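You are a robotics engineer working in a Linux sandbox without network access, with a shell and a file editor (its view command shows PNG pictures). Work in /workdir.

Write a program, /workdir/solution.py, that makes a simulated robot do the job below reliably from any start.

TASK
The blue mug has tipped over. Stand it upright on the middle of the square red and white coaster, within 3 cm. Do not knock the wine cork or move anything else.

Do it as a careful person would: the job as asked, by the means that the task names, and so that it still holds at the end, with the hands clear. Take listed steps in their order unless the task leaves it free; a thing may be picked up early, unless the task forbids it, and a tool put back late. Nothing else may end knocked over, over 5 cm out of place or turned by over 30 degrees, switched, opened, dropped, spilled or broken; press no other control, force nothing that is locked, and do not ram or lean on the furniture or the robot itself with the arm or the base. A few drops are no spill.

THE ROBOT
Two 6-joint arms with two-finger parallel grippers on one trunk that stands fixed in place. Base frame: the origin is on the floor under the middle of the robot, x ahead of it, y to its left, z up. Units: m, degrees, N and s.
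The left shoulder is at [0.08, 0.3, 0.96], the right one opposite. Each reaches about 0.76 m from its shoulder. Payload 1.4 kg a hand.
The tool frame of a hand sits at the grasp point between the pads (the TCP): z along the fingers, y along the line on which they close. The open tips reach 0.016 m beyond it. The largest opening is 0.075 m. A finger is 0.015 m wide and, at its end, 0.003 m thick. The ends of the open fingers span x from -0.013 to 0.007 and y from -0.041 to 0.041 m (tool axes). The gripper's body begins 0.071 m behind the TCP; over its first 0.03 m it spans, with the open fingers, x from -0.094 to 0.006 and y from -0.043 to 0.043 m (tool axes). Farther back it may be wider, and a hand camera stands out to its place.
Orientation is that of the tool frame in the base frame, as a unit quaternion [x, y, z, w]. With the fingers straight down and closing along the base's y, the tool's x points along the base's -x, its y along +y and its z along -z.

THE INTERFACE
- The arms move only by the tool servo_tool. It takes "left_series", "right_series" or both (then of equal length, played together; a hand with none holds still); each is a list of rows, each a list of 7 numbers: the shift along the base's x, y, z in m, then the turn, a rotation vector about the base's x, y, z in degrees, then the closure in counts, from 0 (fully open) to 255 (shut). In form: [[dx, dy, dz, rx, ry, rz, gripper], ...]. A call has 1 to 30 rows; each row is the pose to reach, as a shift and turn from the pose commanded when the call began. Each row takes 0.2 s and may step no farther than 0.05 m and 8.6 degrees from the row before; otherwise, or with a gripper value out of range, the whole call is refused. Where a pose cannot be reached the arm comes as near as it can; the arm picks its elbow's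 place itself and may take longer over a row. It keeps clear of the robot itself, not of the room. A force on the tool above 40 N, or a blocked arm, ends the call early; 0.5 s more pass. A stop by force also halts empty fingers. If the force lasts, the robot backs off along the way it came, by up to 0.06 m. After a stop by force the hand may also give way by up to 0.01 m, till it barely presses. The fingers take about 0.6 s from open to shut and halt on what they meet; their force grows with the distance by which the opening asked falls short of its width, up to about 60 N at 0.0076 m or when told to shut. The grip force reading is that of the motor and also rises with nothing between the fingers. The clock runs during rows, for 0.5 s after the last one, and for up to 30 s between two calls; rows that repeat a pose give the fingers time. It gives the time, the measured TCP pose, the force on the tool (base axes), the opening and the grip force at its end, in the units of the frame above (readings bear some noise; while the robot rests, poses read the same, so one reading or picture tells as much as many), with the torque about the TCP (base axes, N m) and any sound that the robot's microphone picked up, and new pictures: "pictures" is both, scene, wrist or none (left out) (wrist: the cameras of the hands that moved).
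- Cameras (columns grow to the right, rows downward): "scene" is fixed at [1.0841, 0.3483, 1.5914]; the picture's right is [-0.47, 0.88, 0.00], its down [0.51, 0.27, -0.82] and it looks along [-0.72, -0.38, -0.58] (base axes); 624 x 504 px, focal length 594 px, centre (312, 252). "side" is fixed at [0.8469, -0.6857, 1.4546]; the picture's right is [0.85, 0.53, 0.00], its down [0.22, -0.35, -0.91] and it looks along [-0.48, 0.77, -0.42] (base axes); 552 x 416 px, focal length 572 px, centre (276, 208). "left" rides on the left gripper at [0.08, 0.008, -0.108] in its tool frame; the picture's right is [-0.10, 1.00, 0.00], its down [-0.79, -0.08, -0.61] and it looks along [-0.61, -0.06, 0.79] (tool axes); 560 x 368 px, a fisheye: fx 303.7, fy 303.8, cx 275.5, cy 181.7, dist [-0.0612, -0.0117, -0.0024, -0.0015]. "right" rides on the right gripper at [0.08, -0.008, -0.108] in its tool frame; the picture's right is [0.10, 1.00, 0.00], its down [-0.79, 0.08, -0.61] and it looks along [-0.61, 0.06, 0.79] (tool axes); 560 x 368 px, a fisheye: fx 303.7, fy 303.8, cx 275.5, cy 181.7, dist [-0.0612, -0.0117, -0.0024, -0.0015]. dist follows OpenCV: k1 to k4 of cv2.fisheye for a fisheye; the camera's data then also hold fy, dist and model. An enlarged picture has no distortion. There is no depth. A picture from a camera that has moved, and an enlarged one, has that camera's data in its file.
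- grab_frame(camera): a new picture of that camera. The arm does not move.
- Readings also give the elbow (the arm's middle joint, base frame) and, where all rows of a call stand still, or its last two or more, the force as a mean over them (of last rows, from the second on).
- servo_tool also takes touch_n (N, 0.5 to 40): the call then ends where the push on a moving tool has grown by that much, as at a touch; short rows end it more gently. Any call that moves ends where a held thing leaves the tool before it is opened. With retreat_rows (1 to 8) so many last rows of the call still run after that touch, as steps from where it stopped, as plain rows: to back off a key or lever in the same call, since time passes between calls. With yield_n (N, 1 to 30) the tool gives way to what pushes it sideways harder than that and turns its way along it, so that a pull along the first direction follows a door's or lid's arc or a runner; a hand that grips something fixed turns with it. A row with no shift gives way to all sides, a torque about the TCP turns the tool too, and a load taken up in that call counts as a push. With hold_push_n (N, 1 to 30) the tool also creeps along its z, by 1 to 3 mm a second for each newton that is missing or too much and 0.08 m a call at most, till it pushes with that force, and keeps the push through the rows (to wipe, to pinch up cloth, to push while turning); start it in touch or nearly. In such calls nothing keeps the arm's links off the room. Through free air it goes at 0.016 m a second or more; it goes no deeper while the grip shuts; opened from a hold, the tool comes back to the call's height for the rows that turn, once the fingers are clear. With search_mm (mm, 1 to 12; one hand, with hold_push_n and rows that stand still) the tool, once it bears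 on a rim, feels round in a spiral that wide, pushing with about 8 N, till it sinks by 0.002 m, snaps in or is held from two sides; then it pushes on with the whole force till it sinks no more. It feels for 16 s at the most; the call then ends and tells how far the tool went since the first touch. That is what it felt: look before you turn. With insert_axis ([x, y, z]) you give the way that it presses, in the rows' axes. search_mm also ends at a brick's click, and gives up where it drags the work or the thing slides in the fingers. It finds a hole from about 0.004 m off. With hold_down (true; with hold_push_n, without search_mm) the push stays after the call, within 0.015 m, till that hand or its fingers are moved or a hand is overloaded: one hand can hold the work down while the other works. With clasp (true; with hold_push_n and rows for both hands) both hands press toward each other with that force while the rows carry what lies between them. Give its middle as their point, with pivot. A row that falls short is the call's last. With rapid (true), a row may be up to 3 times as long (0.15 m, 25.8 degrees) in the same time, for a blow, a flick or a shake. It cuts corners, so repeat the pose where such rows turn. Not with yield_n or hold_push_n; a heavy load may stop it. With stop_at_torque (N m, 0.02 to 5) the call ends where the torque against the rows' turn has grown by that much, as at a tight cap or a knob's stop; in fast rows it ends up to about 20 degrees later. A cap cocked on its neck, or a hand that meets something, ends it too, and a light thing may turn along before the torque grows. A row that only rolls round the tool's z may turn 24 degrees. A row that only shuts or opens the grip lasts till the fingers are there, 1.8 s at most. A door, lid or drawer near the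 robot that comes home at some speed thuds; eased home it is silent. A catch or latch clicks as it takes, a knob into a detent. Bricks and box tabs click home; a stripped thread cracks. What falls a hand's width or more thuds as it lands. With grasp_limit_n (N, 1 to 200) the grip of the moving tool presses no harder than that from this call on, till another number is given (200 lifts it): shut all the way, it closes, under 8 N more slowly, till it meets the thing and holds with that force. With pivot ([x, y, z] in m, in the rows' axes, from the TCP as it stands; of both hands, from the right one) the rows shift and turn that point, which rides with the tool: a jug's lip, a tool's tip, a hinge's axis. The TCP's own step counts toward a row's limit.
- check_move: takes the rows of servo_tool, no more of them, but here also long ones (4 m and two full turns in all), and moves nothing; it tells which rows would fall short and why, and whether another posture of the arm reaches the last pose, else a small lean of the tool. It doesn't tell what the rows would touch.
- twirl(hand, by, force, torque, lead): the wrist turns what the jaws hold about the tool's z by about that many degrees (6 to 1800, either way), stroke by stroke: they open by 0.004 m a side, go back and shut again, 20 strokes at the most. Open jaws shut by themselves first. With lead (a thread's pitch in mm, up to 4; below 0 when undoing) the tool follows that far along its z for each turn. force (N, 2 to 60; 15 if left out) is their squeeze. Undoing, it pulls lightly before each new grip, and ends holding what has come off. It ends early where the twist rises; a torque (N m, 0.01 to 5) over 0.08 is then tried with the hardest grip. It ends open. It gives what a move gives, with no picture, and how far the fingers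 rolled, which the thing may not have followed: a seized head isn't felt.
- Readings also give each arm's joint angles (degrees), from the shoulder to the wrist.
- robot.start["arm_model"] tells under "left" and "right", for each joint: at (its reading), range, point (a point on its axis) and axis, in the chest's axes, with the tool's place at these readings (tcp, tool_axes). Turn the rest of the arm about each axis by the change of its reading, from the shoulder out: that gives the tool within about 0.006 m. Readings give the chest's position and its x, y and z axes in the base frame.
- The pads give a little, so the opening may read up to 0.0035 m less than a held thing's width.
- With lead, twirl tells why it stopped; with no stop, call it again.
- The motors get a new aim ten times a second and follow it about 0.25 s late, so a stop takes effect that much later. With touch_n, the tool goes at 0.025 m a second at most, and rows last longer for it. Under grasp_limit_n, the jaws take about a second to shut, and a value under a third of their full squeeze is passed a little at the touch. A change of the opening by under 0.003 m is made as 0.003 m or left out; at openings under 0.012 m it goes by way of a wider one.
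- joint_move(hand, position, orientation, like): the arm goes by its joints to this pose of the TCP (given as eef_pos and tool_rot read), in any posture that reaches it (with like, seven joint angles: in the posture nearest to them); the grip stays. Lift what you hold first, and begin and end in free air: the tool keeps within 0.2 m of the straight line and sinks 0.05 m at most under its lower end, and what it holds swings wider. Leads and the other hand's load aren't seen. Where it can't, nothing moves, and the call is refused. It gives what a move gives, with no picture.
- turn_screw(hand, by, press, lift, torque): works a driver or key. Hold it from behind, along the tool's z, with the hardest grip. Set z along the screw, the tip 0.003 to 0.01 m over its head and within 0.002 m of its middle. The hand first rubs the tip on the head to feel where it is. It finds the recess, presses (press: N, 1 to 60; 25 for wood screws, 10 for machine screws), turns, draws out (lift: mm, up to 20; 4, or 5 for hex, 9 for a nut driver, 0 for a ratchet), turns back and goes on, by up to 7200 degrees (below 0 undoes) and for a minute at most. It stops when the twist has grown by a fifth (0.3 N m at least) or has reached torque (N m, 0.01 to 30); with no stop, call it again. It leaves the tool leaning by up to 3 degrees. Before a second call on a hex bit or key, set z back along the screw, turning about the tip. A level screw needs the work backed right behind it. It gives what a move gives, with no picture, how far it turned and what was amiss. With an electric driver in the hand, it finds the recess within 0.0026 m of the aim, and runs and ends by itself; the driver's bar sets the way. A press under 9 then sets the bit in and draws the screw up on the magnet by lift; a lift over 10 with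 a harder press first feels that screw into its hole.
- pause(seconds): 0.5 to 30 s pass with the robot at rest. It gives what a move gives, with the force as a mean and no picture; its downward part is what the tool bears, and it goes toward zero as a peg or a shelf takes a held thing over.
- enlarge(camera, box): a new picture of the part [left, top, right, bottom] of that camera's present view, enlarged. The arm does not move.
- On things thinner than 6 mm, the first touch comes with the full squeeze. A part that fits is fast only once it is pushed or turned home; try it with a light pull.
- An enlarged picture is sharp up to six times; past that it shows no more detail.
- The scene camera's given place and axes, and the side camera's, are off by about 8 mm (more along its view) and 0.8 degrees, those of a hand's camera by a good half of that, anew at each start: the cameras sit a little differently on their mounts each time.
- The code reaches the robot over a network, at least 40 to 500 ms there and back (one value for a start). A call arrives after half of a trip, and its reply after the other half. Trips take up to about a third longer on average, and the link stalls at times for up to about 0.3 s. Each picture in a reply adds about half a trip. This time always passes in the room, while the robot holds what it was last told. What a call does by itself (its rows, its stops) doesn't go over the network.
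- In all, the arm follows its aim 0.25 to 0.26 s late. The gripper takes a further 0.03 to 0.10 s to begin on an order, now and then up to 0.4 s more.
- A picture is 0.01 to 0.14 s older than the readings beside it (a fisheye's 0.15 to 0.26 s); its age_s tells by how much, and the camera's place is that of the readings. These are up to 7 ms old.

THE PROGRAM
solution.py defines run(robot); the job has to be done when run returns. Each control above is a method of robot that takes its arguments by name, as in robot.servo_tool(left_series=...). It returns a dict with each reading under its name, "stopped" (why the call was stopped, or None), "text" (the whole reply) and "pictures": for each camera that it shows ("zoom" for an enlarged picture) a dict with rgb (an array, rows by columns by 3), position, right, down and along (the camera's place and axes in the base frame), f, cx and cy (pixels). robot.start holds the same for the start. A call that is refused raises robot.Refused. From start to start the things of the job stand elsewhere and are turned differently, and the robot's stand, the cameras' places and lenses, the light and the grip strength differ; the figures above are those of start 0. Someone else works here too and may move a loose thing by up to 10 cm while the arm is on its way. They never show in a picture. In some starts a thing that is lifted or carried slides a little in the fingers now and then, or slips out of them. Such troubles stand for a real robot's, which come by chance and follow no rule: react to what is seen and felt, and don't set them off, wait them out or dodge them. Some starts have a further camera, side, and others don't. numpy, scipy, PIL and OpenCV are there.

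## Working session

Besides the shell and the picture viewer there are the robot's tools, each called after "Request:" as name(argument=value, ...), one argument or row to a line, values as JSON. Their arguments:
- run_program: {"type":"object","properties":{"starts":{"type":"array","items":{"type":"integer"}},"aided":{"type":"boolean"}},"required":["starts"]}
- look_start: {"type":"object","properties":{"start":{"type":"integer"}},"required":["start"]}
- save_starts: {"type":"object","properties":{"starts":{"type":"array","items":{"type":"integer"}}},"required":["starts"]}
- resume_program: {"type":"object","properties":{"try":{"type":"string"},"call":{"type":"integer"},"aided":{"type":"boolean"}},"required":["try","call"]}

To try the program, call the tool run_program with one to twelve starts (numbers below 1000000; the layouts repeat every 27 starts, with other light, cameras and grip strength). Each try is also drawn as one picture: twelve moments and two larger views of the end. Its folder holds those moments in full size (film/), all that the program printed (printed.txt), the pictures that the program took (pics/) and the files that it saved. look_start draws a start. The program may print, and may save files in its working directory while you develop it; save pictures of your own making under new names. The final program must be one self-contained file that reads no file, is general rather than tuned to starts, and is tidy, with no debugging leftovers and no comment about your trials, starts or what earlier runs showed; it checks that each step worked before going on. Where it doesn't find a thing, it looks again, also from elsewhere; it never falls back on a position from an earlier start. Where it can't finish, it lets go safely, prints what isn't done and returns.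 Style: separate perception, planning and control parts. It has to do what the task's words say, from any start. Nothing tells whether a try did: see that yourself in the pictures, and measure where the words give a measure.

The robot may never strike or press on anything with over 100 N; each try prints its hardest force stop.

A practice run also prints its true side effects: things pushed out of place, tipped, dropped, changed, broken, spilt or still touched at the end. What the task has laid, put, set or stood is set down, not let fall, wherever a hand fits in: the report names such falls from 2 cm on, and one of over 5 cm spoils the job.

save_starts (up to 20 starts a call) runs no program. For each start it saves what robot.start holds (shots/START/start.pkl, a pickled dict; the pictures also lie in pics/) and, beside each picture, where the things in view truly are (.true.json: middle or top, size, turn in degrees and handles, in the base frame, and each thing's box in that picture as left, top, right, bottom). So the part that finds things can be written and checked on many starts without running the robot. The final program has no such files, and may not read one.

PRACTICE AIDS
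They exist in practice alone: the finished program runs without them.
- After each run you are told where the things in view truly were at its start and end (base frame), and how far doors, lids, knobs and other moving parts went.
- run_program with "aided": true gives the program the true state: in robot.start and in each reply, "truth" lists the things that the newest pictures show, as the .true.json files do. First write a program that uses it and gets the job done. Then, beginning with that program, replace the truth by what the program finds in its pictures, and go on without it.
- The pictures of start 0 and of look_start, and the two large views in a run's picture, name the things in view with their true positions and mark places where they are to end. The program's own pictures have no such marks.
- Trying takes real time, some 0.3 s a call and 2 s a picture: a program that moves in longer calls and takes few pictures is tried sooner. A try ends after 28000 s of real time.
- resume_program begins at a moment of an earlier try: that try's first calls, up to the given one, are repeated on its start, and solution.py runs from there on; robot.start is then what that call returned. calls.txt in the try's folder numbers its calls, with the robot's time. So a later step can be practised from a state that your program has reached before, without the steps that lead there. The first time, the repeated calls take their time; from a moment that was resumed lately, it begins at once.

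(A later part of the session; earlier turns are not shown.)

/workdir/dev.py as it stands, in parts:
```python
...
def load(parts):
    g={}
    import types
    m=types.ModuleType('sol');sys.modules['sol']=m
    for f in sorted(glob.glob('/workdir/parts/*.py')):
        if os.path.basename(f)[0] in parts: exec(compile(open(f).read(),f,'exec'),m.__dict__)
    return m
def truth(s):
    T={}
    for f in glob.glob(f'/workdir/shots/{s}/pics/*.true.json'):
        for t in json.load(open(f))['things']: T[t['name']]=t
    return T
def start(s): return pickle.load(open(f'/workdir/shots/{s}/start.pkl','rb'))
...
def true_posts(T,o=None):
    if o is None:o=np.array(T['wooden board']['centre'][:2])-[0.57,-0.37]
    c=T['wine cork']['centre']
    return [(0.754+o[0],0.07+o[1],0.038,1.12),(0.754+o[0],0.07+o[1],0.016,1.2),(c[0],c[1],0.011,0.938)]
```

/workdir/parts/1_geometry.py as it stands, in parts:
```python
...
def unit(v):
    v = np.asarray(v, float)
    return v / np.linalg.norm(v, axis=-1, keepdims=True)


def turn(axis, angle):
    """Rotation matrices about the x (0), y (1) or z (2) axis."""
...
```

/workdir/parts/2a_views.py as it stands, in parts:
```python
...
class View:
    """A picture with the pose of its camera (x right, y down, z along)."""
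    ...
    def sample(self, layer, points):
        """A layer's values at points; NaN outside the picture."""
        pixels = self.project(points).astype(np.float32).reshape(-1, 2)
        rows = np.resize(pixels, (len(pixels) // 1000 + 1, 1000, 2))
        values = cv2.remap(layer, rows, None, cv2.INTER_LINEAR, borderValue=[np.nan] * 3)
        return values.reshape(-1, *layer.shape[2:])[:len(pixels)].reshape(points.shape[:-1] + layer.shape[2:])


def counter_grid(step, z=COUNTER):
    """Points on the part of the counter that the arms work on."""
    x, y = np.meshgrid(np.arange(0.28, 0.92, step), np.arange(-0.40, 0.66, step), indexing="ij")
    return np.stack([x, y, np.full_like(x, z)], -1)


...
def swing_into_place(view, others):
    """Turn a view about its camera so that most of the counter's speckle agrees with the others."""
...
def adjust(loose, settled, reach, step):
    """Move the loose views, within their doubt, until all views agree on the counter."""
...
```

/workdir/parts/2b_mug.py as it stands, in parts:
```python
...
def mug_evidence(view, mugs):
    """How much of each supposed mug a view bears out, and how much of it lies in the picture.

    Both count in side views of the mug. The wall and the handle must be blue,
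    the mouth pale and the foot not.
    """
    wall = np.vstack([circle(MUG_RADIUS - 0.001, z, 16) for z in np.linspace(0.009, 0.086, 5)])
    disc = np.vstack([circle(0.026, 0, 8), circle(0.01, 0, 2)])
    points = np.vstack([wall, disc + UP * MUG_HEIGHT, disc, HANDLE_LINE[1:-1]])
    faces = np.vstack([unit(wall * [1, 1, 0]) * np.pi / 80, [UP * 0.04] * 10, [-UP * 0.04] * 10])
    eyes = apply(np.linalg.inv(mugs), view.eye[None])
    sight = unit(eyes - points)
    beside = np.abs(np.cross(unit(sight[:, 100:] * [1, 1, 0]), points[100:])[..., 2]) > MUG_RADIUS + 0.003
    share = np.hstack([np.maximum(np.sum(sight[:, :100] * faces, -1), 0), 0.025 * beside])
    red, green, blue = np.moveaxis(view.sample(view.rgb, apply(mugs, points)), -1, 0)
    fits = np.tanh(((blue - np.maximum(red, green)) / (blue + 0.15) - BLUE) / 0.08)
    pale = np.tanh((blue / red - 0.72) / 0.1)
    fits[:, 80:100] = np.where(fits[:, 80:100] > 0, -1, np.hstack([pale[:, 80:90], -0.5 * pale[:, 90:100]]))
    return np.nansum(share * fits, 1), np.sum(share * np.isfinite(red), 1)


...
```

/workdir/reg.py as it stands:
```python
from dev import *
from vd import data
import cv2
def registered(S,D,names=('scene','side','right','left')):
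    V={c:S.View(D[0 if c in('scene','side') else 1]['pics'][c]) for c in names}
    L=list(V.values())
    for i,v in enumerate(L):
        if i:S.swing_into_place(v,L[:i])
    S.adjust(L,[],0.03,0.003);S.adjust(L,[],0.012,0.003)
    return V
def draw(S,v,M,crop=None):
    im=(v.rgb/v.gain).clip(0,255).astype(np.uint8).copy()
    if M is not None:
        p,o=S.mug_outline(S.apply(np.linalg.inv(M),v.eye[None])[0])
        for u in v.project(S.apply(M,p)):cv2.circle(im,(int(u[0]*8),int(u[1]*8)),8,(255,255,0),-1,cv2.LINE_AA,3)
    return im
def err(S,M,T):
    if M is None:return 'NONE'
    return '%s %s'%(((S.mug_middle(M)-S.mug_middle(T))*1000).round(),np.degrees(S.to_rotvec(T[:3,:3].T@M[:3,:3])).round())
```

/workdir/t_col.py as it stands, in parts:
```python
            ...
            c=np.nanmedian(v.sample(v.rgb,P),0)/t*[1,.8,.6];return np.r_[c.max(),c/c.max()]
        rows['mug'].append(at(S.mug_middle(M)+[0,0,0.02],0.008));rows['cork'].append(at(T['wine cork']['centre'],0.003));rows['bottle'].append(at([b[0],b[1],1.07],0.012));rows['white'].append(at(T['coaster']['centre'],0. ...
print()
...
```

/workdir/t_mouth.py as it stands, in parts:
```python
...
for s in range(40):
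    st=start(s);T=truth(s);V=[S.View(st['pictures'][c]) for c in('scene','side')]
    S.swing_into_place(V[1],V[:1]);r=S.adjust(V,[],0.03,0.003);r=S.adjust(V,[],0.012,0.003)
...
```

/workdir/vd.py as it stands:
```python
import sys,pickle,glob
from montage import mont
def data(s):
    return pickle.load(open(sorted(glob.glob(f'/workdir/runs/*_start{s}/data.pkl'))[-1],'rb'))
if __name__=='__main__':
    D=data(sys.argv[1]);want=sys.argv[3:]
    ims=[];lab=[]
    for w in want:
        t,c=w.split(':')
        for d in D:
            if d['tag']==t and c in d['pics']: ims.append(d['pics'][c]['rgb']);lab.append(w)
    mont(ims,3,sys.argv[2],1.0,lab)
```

View /workdir/v/a.png

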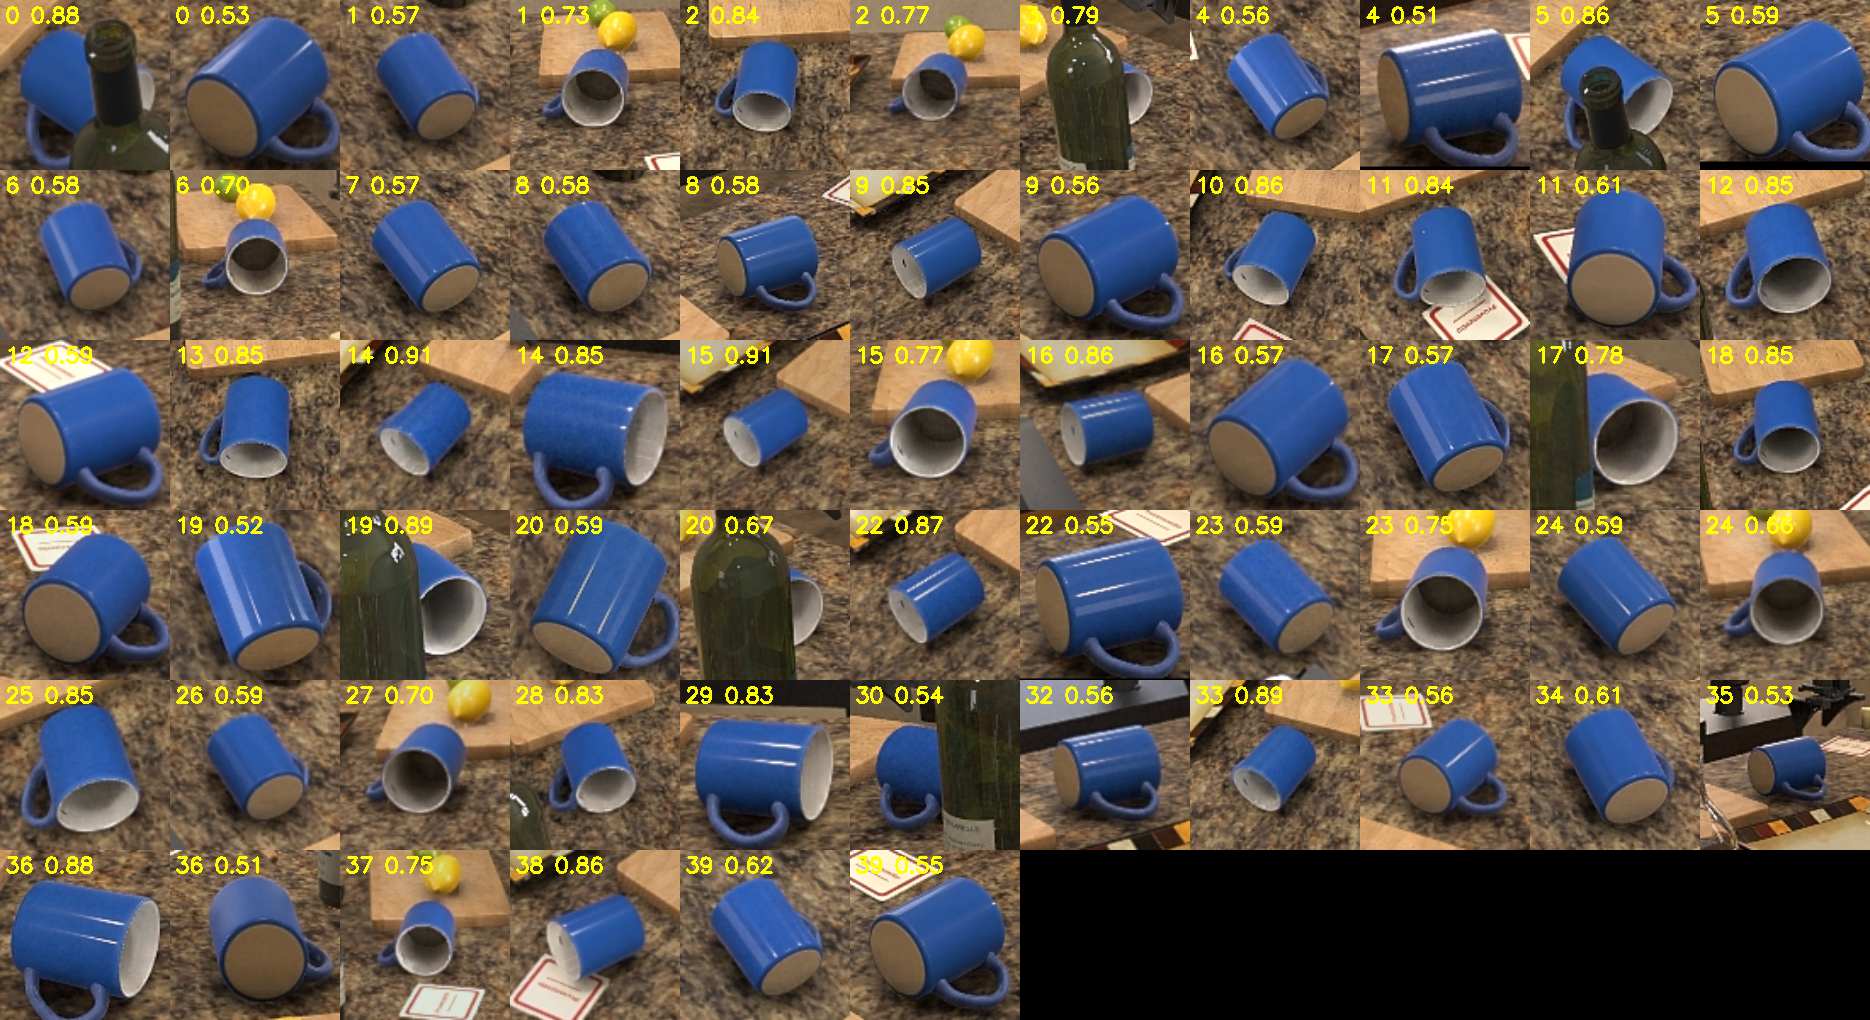

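```bash
cd /workdir && sed -i 's|np.tanh((blue / red - 0.72) / 0.1)|np.tanh((blue / red - 0.66) / 0.08)|' parts/2b_mug.py && cat > parts/2c_things.py <<'EOF'


def ramp(value, low, high):
    return np.clip((np.nan_to_num(value, nan=low) - low) / (high - low), 0, 1)


def find_coaster(views):
    """The coaster's middle, by its red ring on white as seen from above, or None."""
    step = 0.002
    grid = counter_grid(step, COUNTER + COASTER_THICKNESS)
    reds = whites = 0
    for view in views:
        red, green, blue = np.moveaxis(view.sample(view.rgb, grid), -1, 0)
        reds = reds + ramp((red + blue / 2 - 1.5 * green) / (red + 0.3), 0.08, 0.3)
        whites = whites + ramp(np.minimum(green, blue / 0.85), 0.9, 1.4)
    offsets = np.moveaxis(np.mgrid[-36:37, -36:37], 0, -1) * step
    scores = []
    for yaw in np.radians(np.arange(0, 90, 4)):
        local = np.abs(offsets @ turn(2, yaw)[:2, :2])
        from_edge = local.max(-1) - COASTER_SIDE / 2
        from_ring = np.abs(np.linalg.norm(np.maximum(local - 0.029, 0), axis=-1) - 0.0095)
        ring, beside = from_ring < 0.0025, (from_ring > 0.004) & (from_ring < 0.008)
        card, outside = beside & (from_edge < 0), (from_edge > 0.002) & (from_edge < 0.008)
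        red, white = (cv2.filter2D(layer, -1, np.float32(a / a.sum() - b / b.sum()))
                      for layer, a, b in ((reds, ring, beside), (whites, card, outside)))
        scores.append(np.sqrt(np.maximum(red, 0) * np.maximum(white, 0)))
    scores = np.max(scores, axis=0)
    best = np.unravel_index(scores.argmax(), scores.shape)
    return grid[best][:2], scores


def find_upright(views, looks, radius, heights):
    """Where an upright round thing stands out from its sides in all views, or None."""
    grid = counter_grid(0.004)
    total = 0
    for view in views:
        layer = cv2.GaussianBlur(looks(*cv2.split(view.rgb)), (0, 0), 0.7)
        aside = unit(np.cross(grid - view.eye, UP))

        def band(offsets, levels):
            points = [grid + aside * offset + UP * z for offset in offsets for z in levels]
            return view.sample(layer, np.array(points))

        body = np.nan_to_num(band(radius * np.array([-0.6, 0, 0.6]), heights)).mean(0)
        flanks = np.nan_to_num(band((radius + 0.007) * np.array([-1, 1]), heights)).mean(0)
        total = total + np.maximum(body - flanks, 0)
    best = np.unravel_index(total.argmax(), total.shape)
    return grid[best][:2], total


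def cork_colour(red, green, blue):
    return ramp(green, 0.6, 1.0) * ramp(green / red, 0.80, 0.85) * ramp(-np.abs(blue / green - 0.68), -0.2, -0.12)


def bottle_colour(red, green, blue):
    return ramp(green / red, 0.84, 0.92) * ramp(-blue / green, -0.85, -0.72) * ramp(-green, -0.9, -0.6)
EOF
cat > t_things.py <<'EOF'
from reg import *
import time
S=load('012')
def rep(r,t,step):
    p,sc=r;g=S.counter_grid(step)[...,:2];d=np.linalg.norm(g-t[:2],axis=-1)
    return '%12s %.2f/%.2f@%s'%(((p-t[:2])*1000).round(),sc[d<0.035].max(),sc[d>0.06].max(),g[d>0.06][sc[d>0.06].argmax()].round(2))
def show(s,V,T):
    t=time.time()
    print(s,'coaster',rep(S.find_coaster(V),np.array(T['coaster']['centre']),0.002),
      '| cork',rep(S.find_upright(V,S.cork_colour,0.011,(0.008,0.019,0.03)),np.array(T['wine cork']['centre']),0.004),
      '| bottle',rep(S.find_upright(V,S.bottle_colour,0.038,(0.015,0.05,0.09,0.13,0.16,0.19)),np.array(true_posts(T)[0]),0.004),round(time.time()-t,1))
if sys.argv[1]=='a':
  for s in range(40):
    st=start(s);T=truth(s);V=[S.View(st['pictures'][c]) for c in('scene','side')]
    S.swing_into_place(V[1],V[:1]);S.adjust(V,[],0.03,0.003);S.adjust(V,[],0.012,0.003);show(s,V,T)
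for s in range(17,23):
    D=data(s);V=registered(S,D);T=D[0]['truth'];show(s,list(V.values()),T)
    for d in D:
        if d['tag'] in('over','end'): show('  '+d['tag'],[S.View(d['pics'][c],V[c]) for c in('scene','side','right')],d['truth'])
EOF
python3 t_things.py a
```

```text
0 coaster  [  1. -13.] 1.67/0.33@[0.51 0.07] | cork  [  0. -17.] 1.27/0.78@[0.53 0.41] | bottle    [ 2. -6.] 1.31/0.67@[0.74 0.16] 0.6
1 coaster    [-2. -1.] 1.51/0.23@[0.43 0.14] | cork      [1. 7.] 1.30/0.97@[ 0.88 -0.26] | bottle    [-6.  0.] 1.32/0.79@[0.77 0.  ] 0.5
2 coaster    [-8. 11.] 1.51/0.29@[0.44 0.42] | cork  [-14.  11.] 1.56/0.95@[ 0.4  -0.35] | bottle  [-14.   0.] 1.42/1.29@[0.75 0.06] 0.6
3 coaster    [ 4. -6.] 1.58/0.29@[0.51 0.31] | cork    [ 2. -5.] 1.26/1.25@[ 0.75 -0.18] | bottle      [2. 2.] 1.35/0.80@[ 0.7  -0.01] 0.5
4 coaster    [-8.  8.] 1.54/0.31@[0.45 0.11] | cork    [-3. 18.] 0.94/0.80@[ 0.78 -0.31] | bottle    [-4.  2.] 1.31/0.73@[0.64 0.14] 0.6
5 coaster  [ 12. -22.] 1.67/0.53@[0.45 0.17] | cork  [  7. -22.] 1.32/0.95@[0.66 0.09] | bottle  [ 12. -14.] 1.35/0.86@[0.67 0.2 ] 0.6
6 coaster      [6. 0.] 1.32/0.18@[0.56 0.09] | cork      [7. 5.] 1.30/1.13@[ 0.84 -0.1 ] | bottle  [  0. -10.] 1.35/0.86@[0.84 0.12] 0.5
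7 coaster      [7. 1.] 1.59/0.23@[0.58 0.25] | cork      [7. 0.] 1.05/0.66@[0.44 0.35] | bottle    [10. -2.] 1.24/0.76@[0.69 0.08] 0.6
8 coaster    [-2. -5.] 1.64/0.24@[0.52 0.12] | cork [ 339. -407.] 1.01/1.12@[ 0.78 -0.1 ] | bottle  [ -6. -14.] 1.41/0.80@[0.71 0.11] 0.5
9 coaster    [ 8. -9.] 1.69/0.36@[0.59 0.28] | cork    [14. -9.] 1.34/0.69@[0.77 0.12] | bottle    [-2. -4.] 1.40/0.82@[0.72 0.22] 0.6
10 coaster    [-1.  7.] 1.69/0.24@[0.56 0.05] | cork      [2. 3.] 1.04/0.80@[0.64 0.09] | bottle    [12. -4.] 1.37/0.82@[ 0.75 -0.02] 0.6
11 coaster    [-2.  1.] 1.05/0.29@[ 0.46 -0.02] | cork    [-2. -1.] 1.29/1.03@[ 0.72 -0.2 ] | bottle    [-4. -6.] 1.41/0.89@[0.72 0.13] 0.5
12 coaster    [10. -5.] 1.46/0.25@[0.57 0.06] | cork    [10. -6.] 1.47/0.76@[0.78 0.25] | bottle  [  0. -16.] 1.41/0.86@[0.8  0.06] 0.6
13 coaster    [-3. 10.] 1.53/0.26@[0.63 0.12] | cork    [-4. 15.] 1.09/1.07@[ 0.78 -0.1 ] | bottle    [ 6. -2.] 1.23/0.73@[0.62 0.19] 0.5
14 coaster    [ 9. -2.] 1.32/0.22@[0.51 0.11] | cork    [ 9. -4.] 1.72/0.72@[ 0.83 -0.34] | bottle    [ 4. -2.] 1.16/0.66@[0.75 0.03] 0.6
15 coaster    [-4. 10.] 1.63/0.31@[0.45 0.12] | cork    [-5.  9.] 1.85/0.98@[ 0.76 -0.26] | bottle    [-6. 10.] 1.31/0.79@[ 0.77 -0.02] 0.6
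16 coaster    [-8.  0.] 1.49/0.22@[0.43 0.42] | cork    [-8.  0.] 1.15/0.79@[0.44 0.56] | bottle    [-2. -6.] 1.38/0.79@[0.74 0.16] 0.6
17 coaster    [-4. -3.] 1.57/0.24@[0.47 0.01] | cork [ 315. -319.] 1.26/1.27@[ 0.77 -0.15] | bottle    [ 6. -6.] 1.36/0.93@[ 0.72 -0.01] 0.6
18 coaster    [-4. -7.] 1.33/0.23@[0.47 0.08] | cork  [ -4. -12.] 1.40/0.74@[0.64 0.36] | bottle  [-10. -16.] 1.30/1.22@[0.75 0.05] 0.5
19 coaster      [4. 0.] 1.76/0.24@[0.54 0.06] | cork      [6. 4.] 1.71/1.15@[ 0.76 -0.33] | bottle  [-22. -32.] 1.30/0.95@[0.8  0.07] 0.5
20 coaster    [ 0. -3.] 1.69/0.25@[0.6  0.09] | cork    [ 1. -1.] 1.55/1.01@[ 0.77 -0.26] | bottle    [-2.  4.] 1.31/0.85@[ 0.7  -0.05] 0.6
21 coaster    [-2. 12.] 1.38/0.24@[0.47 0.14] | cork    [-6. 17.] 1.66/0.92@[ 0.55 -0.35] | bottle  [-42.  32.] 1.24/1.26@[0.7  0.06] 0.5
22 coaster    [ 2. -5.] 1.36/0.23@[0.46 0.08] | cork    [ 1. -4.] 1.46/0.67@[ 0.92 -0.25] | bottle    [-2.  0.] 1.37/0.89@[0.72 0.17] 0.5
23 coaster    [-4. -3.] 1.56/0.21@[0.54 0.04] | cork    [-3.  1.] 1.26/0.83@[ 0.38 -0.23] | bottle    [-4.  2.] 1.39/0.87@[ 0.82 -0.03] 0.5
24 coaster    [ 2. -4.] 1.77/0.25@[0.46 0.11] | cork    [ 2. -3.] 1.25/0.86@[ 0.86 -0.36] | bottle    [ 2. -4.] 1.33/0.78@[ 0.75 -0.07] 0.5
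25 coaster    [-8. -3.] 1.57/0.29@[0.42 0.09] | cork  [-11.  -2.] 1.82/0.94@[0.72 0.08] | bottle  [ -6. -10.] 1.37/0.81@[0.69 0.1 ] 0.5
26 coaster  [  0. -10.] 1.31/0.22@[0.53 0.17] | cork [ 185. -439.] 1.09/1.33@[ 0.78 -0.1 ] | bottle    [ 6. -6.] 1.31/0.76@[0.68 0.14] 0.6
27 coaster    [-3.  5.] 1.69/0.25@[0.43 0.17] | cork    [-4.  7.] 1.48/0.88@[0.79 0.24] | bottle    [-6. 10.] 1.32/0.80@[ 0.78 -0.02] 0.5
28 coaster    [-2.  1.] 1.30/0.17@[0.51 0.08] | cork [ 149. -481.] 0.96/0.98@[ 0.78 -0.05] | bottle    [-2. -4.] 1.37/0.81@[0.63 0.22] 0.5
29 coaster  [ 20. -11.] 1.62/0.44@[0.52 0.33] | cork    [14. -9.] 1.26/0.89@[0.71 0.12] | bottle    [14.  0.] 1.24/0.80@[0.66 0.1 ] 0.5
30 coaster    [14. -2.] 1.67/0.31@[0.51 0.32] | cork [ 130. -689.] 0.78/1.33@[ 0.76 -0.18] | bottle    [10.  6.] 1.24/0.73@[0.7  0.03] 0.5
31 coaster    [-4.  4.] 1.56/0.24@[0.45 0.11] | cork  [-11.  10.] 1.72/1.00@[ 0.73 -0.1 ] | bottle    [-8. 10.] 1.37/0.84@[0.66 0.11] 0.6
32 coaster    [ 6. 12.] 1.36/0.25@[0.4  0.28] | cork    [-5. 26.] 1.21/0.65@[0.7 0.1] | bottle    [-4. 14.] 1.33/0.80@[0.67 0.12] 0.6
33 coaster    [ 6. -2.] 1.48/0.26@[0.92 0.36] | cork    [ 7. -3.] 1.51/1.00@[ 0.84 -0.1 ] | bottle      [0. 2.] 1.36/0.78@[0.79 0.17] 0.5
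34 coaster    [-7. -5.] 1.55/0.28@[0.47 0.2 ] | cork    [-9. -8.] 0.96/0.92@[ 0.89 -0.31] | bottle    [10.  6.] 1.26/0.77@[0.62 0.05] 0.6
35 coaster    [-6.  1.] 1.26/0.19@[0.43 0.16] | cork  [-21.  17.] 1.01/0.55@[0.52 0.31] | bottle  [-18.  18.] 1.42/1.40@[0.71 0.12] 0.5
36 coaster    [-6. -3.] 1.44/0.23@[0.49 0.37] | cork    [-6. -1.] 1.10/0.98@[ 0.74 -0.13] | bottle      [2. 4.] 1.38/0.78@[0.79 0.24] 0.5
37 coaster    [-1. -1.] 1.42/0.21@[ 0.52 -0.08] | cork    [-6.  7.] 1.23/0.80@[0.56 0.42] | bottle    [-4.  8.] 1.44/0.79@[0.66 0.08] 0.6
38 coaster      [0. 1.] 1.01/0.20@[0.52 0.06] | cork    [-6.  7.] 1.03/0.69@[0.38 0.49] | bottle    [ 4. -2.] 1.22/1.11@[0.76 0.03] 0.5
39 coaster    [-4. -1.] 1.67/0.23@[0.58 0.06] | cork [ 238. -358.] 0.98/1.05@[ 0.83 -0.05] | bottle  [ -4. -12.] 1.43/0.84@[0.77 0.23] 0.5
17 coaster    [ 2. -1.] 3.35/0.49@[0.41 0.08] | cork      [7. 1.] 2.12/1.84@[ 0.78 -0.14] | bottle    [14.  2.] 2.21/0.96@[0.79 0.12] 0.8
  over coaster    [ 2. -1.] 1.09/0.29@[ 0.48 -0.01] | cork [ 331. -311.] 1.05/1.63@[ 0.78 -0.14] | bottle    [14.  2.] 1.96/1.01@[0.79 0.12] 0.7
  end coaster    [ 2. -1.] 0.78/0.25@[0.41 0.09] | cork [ 331. -311.] 1.23/1.66@[ 0.78 -0.14] | bottle    [10. -2.] 1.90/0.98@[0.72 0.02] 0.7
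18 coaster    [ 0. -5.] 3.06/0.44@[0.47 0.08] | cork    [ 4. -4.] 2.56/1.10@[ 0.82 -0.08] | bottle    [-6. -4.] 2.09/1.23@[0.76 0.06] 0.8
  over coaster    [ 2. -5.] 1.32/0.33@[0.6  0.16] | cork  [  0. -12.] 1.87/0.84@[ 0.79 -0.24] | bottle    [-6. -8.] 1.77/1.27@[0.75 0.05] 0.7
  end coaster    [ 2. -5.] 1.21/0.36@[0.47 0.08] | cork    [ 0. -8.] 1.82/0.80@[ 0.79 -0.24] | bottle    [-6. -4.] 1.76/1.22@[0.75 0.18] 0.7
19 coaster    [ 2. -4.] 3.59/0.48@[0.54 0.06] | cork    [ 2. -4.] 2.47/1.39@[ 0.78 -0.19] | bottle    [ 6. -4.] 1.98/1.01@[0.8  0.07] 0.9
  over coaster    [ 2. -4.] 1.60/0.42@[0.4  0.13] | cork      [6. 0.] 1.36/1.29@[ 0.77 -0.33] | bottle    [10.  4.] 2.00/0.99@[ 0.72 -0.03] 0.7
  end coaster    [ 1. -4.] 1.02/0.47@[0.41 0.13] | cork      [6. 0.] 2.12/1.26@[ 0.76 -0.33] | bottle    [10.  4.] 2.02/1.01@[0.79 0.07] 0.7
20 coaster    [ 0. -3.] 3.09/0.40@[0.61 0.09] | cork    [ 1. -1.] 2.58/1.44@[ 0.78 -0.15] | bottle    [-2.  4.] 2.29/0.83@[ 0.69 -0.06] 0.8
  over coaster    [ 2. -3.] 1.39/0.45@[ 0.63 -0.02] | cork    [ 1. -1.] 1.89/1.29@[ 0.78 -0.18] | bottle    [-2.  4.] 1.72/0.84@[ 0.69 -0.06] 0.7
  end coaster    [ 2. -3.] 1.14/0.32@[0.5  0.07] | cork    [ 1. -1.] 1.92/1.34@[ 0.78 -0.18] | bottle    [-6.  0.] 1.73/0.87@[ 0.7  -0.05] 0.7
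21 coaster    [-4.  0.] 2.84/0.37@[0.43 0.04] | cork    [-6.  1.] 2.12/1.16@[ 0.82 -0.18] | bottle    [-6.  4.] 2.01/1.32@[0.7  0.05] 0.8
  over coaster    [-4.  0.] 1.53/0.30@[0.54 0.03] | cork    [-6.  1.] 1.84/1.10@[ 0.83 -0.18] | bottle    [-6.  4.] 1.76/1.27@[0.7  0.05] 0.7
  end coaster    [-4.  0.] 0.95/0.32@[0.54 0.03] | cork    [-6.  1.] 1.83/0.95@[ 0.78 -0.15] | bottle    [-6.  4.] 1.76/1.25@[0.7  0.05] 0.7
22 coaster    [ 4. -1.] 2.46/0.40@[0.46 0.06] | cork      [5. 0.] 2.84/1.19@[ 0.88 -0.08] | bottle      [2. 0.] 2.50/0.95@[0.81 0.1 ] 0.8
  over coaster    [ 4. -1.] 1.48/0.33@[0.46 0.06] | cork      [5. 0.] 1.49/0.92@[ 0.92 -0.25] | bottle      [2. 0.] 1.83/0.88@[0.71 0.16] 0.7
  end coaster    [ 4. -1.] 1.23/0.32@[0.38 0.13] | cork      [5. 0.] 1.50/0.91@[ 0.92 -0.25] | bottle      [6. 4.] 1.83/0.87@[0.71 0.16] 0.7
```

```bash
cd /workdir && python3 - <<'EOF'
p='parts/2c_things.py';s=open(p).read()
a=s.index("def find_upright");b=s.index("def cork_colour")
s=s[:a]+'''def find_upright(views, looks, radius, heights, top):
    """Where an upright round thing stands out from what is around it, or None."""
    grid = counter_grid(0.004)
    total = 0
    for view in views:
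        layer = cv2.GaussianBlur(looks(*cv2.split(view.rgb)), (0, 0), 0.7)
        away = unit((grid - view.eye) * [1, 1, 0])
        aside, beyond = np.cross(away, UP), radius + 0.008

        def band(offsets, levels, depth=0.0):
            points = [grid + aside * offset + away * depth + UP * z for offset in offsets for z in levels]
            return np.nan_to_num(view.sample(layer, np.array(points))).mean(0)

        across = radius * np.array([-0.6, 0, 0.6])
        around = [band([-beyond], heights), band([beyond], heights),
                  band(across, [-0.004], -beyond), band(across, [top + 0.004], beyond)]
        total = total + np.maximum(band(across, heights) - np.max(around, axis=0), 0)
    best = np.unravel_index(total.argmax(), total.shape)
    return grid[best][:2], total


'''+s[b:]
open(p,'w').write(s)
p='t_things.py';s=open(p).read()
s=s.replace("0.019,0.03))","0.019,0.03),0.038)").replace("0.16,0.19))","0.16,0.19),0.3)").replace("'coaster',rep(S.find_coaster(V),np.array(T['coaster']['centre']),0.002),","")
open(p,'w').write(s)
EOF
python3 t_things.py a
```

```text
0 | cork  [ -4. -17.] 0.92/0.76@[0.7  0.09] | bottle    [ 2. -6.] 1.31/0.60@[0.74 0.15] 0.4
1 | cork      [1. 3.] 1.14/0.78@[ 0.88 -0.26] | bottle    [-6.  0.] 1.32/0.76@[0.77 0.02] 0.3
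2 | cork  [-10.  -1.] 1.40/0.53@[0.84 0.37] | bottle  [-14.   0.] 1.38/1.01@[0.73 0.18] 0.3
3 | cork    [ 2. -5.] 1.12/0.90@[ 0.75 -0.18] | bottle      [2. 2.] 1.35/0.77@[ 0.7  -0.01] 0.4
4 | cork    [-3. 18.] 0.90/0.74@[ 0.76 -0.31] | bottle    [-4.  2.] 1.31/0.69@[0.64 0.14] 0.4
5 | cork  [  7. -22.] 1.09/0.81@[0.66 0.09] | bottle  [ 12. -14.] 1.35/0.81@[0.68 0.16] 0.3
6 | cork      [7. 5.] 1.22/0.73@[0.78 0.  ] | bottle  [  0. -10.] 1.35/0.65@[0.86 0.16] 0.4
7 | cork    [11.  8.] 0.78/0.42@[ 0.8 -0.3] | bottle    [10. -2.] 1.24/0.76@[0.69 0.08] 0.3
8 | cork    [-1. -3.] 0.97/0.76@[ 0.79 -0.3 ] | bottle  [ -6. -14.] 1.40/0.76@[0.71 0.12] 0.3
9 | cork    [14. -9.] 0.95/0.57@[0.54 0.61] | bottle    [-2. -4.] 1.40/0.82@[0.73 0.22] 0.4
10 | cork      [2. 3.] 0.94/0.72@[0.8  0.26] | bottle    [12. -4.] 1.35/0.83@[0.58 0.08] 0.3
11 | cork      [2. 3.] 1.01/0.61@[0.78 0.16] | bottle  [ -4. -10.] 1.40/0.85@[0.72 0.13] 0.4
12 | cork    [10. -6.] 1.23/0.39@[ 0.6  -0.09] | bottle  [  0. -16.] 1.41/0.79@[0.76 0.22] 0.4
13 | cork    [-4.  3.] 0.68/0.61@[0.63 0.34] | bottle    [ 6. -2.] 1.22/0.68@[0.71 0.12] 0.4
14 | cork      [5. 0.] 1.66/0.53@[ 0.86 -0.14] | bottle    [ 4. -2.] 1.15/0.61@[0.76 0.04] 0.4
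15 | cork    [-1.  5.] 1.50/0.73@[ 0.76 -0.22] | bottle    [-6. 10.] 1.31/0.71@[ 0.77 -0.02] 0.4
16 | cork    [-4.  0.] 1.00/0.52@[ 0.78 -0.09] | bottle    [-2.  6.] 1.36/0.74@[0.74 0.14] 0.4
17 | cork [ 323. -315.] 1.12/1.13@[ 0.78 -0.14] | bottle  [  2. -10.] 1.36/0.79@[ 0.7  -0.04] 0.4
18 | cork  [ -4. -12.] 1.13/0.54@[0.84 0.36] | bottle  [-10. -16.] 1.30/1.17@[0.75 0.06] 0.4
19 | cork      [6. 4.] 1.60/0.84@[ 0.79 -0.15] | bottle  [-22. -32.] 1.29/0.77@[0.79 0.07] 0.4
20 | cork    [-3. -5.] 1.31/0.62@[ 0.62 -0.28] | bottle    [-2.  4.] 1.31/0.80@[ 0.7  -0.06] 0.3
21 | cork    [-6. 17.] 1.54/0.73@[ 0.55 -0.35] | bottle  [-50.  36.] 1.18/1.21@[0.7  0.06] 0.4
22 | cork    [ 5. -4.] 1.43/0.54@[ 0.78 -0.24] | bottle    [-2.  0.] 1.37/0.82@[0.71 0.17] 0.4
23 | cork    [-3. -3.] 1.10/0.47@[ 0.46 -0.2 ] | bottle    [-4.  2.] 1.38/0.79@[ 0.82 -0.04] 0.4
24 | cork    [ 2. -3.] 1.14/0.86@[ 0.86 -0.36] | bottle    [ 2. -4.] 1.33/0.71@[ 0.76 -0.1 ] 0.4
25 | cork  [-11.  -2.] 1.59/0.57@[0.73 0.08] | bottle  [ -6. -10.] 1.36/0.81@[0.69 0.1 ] 0.4
26 | cork    [ 1. -7.] 0.86/0.69@[ 0.88 -0.14] | bottle  [-10. -10.] 1.31/0.70@[0.68 0.14] 0.4
27 | cork    [-4.  3.] 1.17/0.64@[ 0.54 -0.31] | bottle    [-6. 10.] 1.32/0.74@[ 0.78 -0.02] 0.4
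28 | cork  [213. -65.] 0.70/0.82@[0.85 0.36] | bottle    [ 2. -4.] 1.36/0.70@[0.66 0.2 ] 0.4
29 | cork    [10. -1.] 0.97/0.58@[0.71 0.12] | bottle    [14.  0.] 1.24/0.77@[0.66 0.1 ] 0.3
30 | cork [ 166. -613.] 0.71/0.95@[ 0.8 -0.1] | bottle    [10.  6.] 1.24/0.64@[0.67 0.01] 0.4
31 | cork  [-11.  14.] 1.64/0.97@[ 0.72 -0.14] | bottle    [-8. 10.] 1.37/0.80@[0.61 0.15] 0.3
32 | cork    [ 3. 18.] 0.73/0.45@[ 0.76 -0.29] | bottle    [-4. 14.] 1.33/0.76@[0.63 0.17] 0.3
33 | cork    [ 7. -3.] 1.32/0.70@[0.9  0.31] | bottle      [0. 2.] 1.36/0.77@[0.79 0.17] 0.4
34 | cork    [-9. -4.] 0.84/0.74@[ 0.78 -0.1 ] | bottle    [10.  6.] 1.27/0.75@[0.63 0.05] 0.4
35 | cork  [-17.  17.] 0.95/0.41@[0.58 0.34] | bottle  [-18.  10.] 1.39/1.37@[0.71 0.12] 0.4
36 | cork    [-6. -1.] 0.95/0.85@[ 0.74 -0.13] | bottle      [2. 4.] 1.38/0.73@[0.79 0.24] 0.4
37 | cork    [-6. 11.] 0.90/0.56@[ 0.82 -0.37] | bottle    [-4.  8.] 1.44/0.77@[0.66 0.07] 0.4
38 | cork    [-6.  7.] 0.94/0.61@[ 0.73 -0.29] | bottle    [ 4. -2.] 1.22/1.08@[0.76 0.03] 0.3
39 | cork    [-6. 10.] 0.83/0.66@[ 0.84 -0.04] | bottle  [ -4. -12.] 1.42/0.79@[0.78 0.22] 0.4
17 | cork      [7. 1.] 1.82/1.22@[ 0.78 -0.14] | bottle    [14. -2.] 2.17/0.83@[0.8  0.12] 0.7
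  over | cork [ 331. -311.] 0.81/1.10@[ 0.78 -0.14] | bottle    [14.  2.] 1.93/0.88@[0.8  0.12] 0.6
  end | cork [ 331. -311.] 0.99/1.14@[ 0.78 -0.14] | bottle    [14.  6.] 1.89/0.82@[0.8  0.12] 0.6
18 | cork      [4. 0.] 2.05/0.83@[0.85 0.35] | bottle    [-6. -4.] 2.06/1.19@[0.76 0.06] 0.7
  over | cork  [  0. -12.] 1.61/0.61@[0.85 0.36] | bottle    [-6. -8.] 1.77/1.17@[0.75 0.05] 0.5
  end | cork  [  0. -12.] 1.56/0.64@[0.85 0.36] | bottle    [-6. -8.] 1.76/1.14@[0.76 0.05] 0.5
19 | cork      [2. 0.] 1.88/0.96@[ 0.79 -0.15] | bottle    [10.  0.] 1.96/0.73@[ 0.71 -0.07] 0.7
  over | cork  [-10. -12.] 1.08/0.78@[ 0.79 -0.15] | bottle    [10.  4.] 2.00/0.80@[ 0.72 -0.03] 0.5
  end | cork      [6. 0.] 1.10/0.77@[ 0.79 -0.15] | bottle    [10.  4.] 2.01/0.81@[ 0.72 -0.04] 0.5
20 | cork    [ 1. -5.] 2.16/0.86@[0.86 0.25] | bottle    [-2.  4.] 2.18/0.78@[ 0.69 -0.07] 0.6
  over | cork    [ 1. -5.] 1.45/0.57@[ 0.78 -0.26] | bottle    [-2.  4.] 1.70/0.78@[ 0.7  -0.06] 0.5
  end | cork    [ 1. -5.] 1.56/0.60@[ 0.9  -0.09] | bottle    [-6.  0.] 1.70/0.81@[ 0.7  -0.05] 0.5
21 | cork    [-6.  5.] 1.81/0.95@[0.85 0.26] | bottle    [-6.  4.] 1.97/1.19@[0.7  0.05] 0.6
  over | cork    [-6.  5.] 1.38/0.76@[ 0.55 -0.36] | bottle    [-6.  4.] 1.76/1.16@[0.7  0.05] 0.5
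  end | cork    [-6.  5.] 1.37/0.79@[ 0.78 -0.15] | bottle    [-6.  4.] 1.76/1.21@[0.7  0.05] 0.5
22 | cork      [9. 0.] 2.62/0.89@[0.86 0.36] | bottle      [2. 0.] 2.49/0.83@[0.69 0.2 ] 0.6
  over | cork      [5. 0.] 1.37/0.63@[ 0.78 -0.24] | bottle      [2. 0.] 1.83/0.81@[0.69 0.21] 0.5
  end | cork      [5. 0.] 1.38/0.70@[ 0.78 -0.24] | bottle      [6. 4.] 1.83/0.80@[0.7 0.2] 0.5
```

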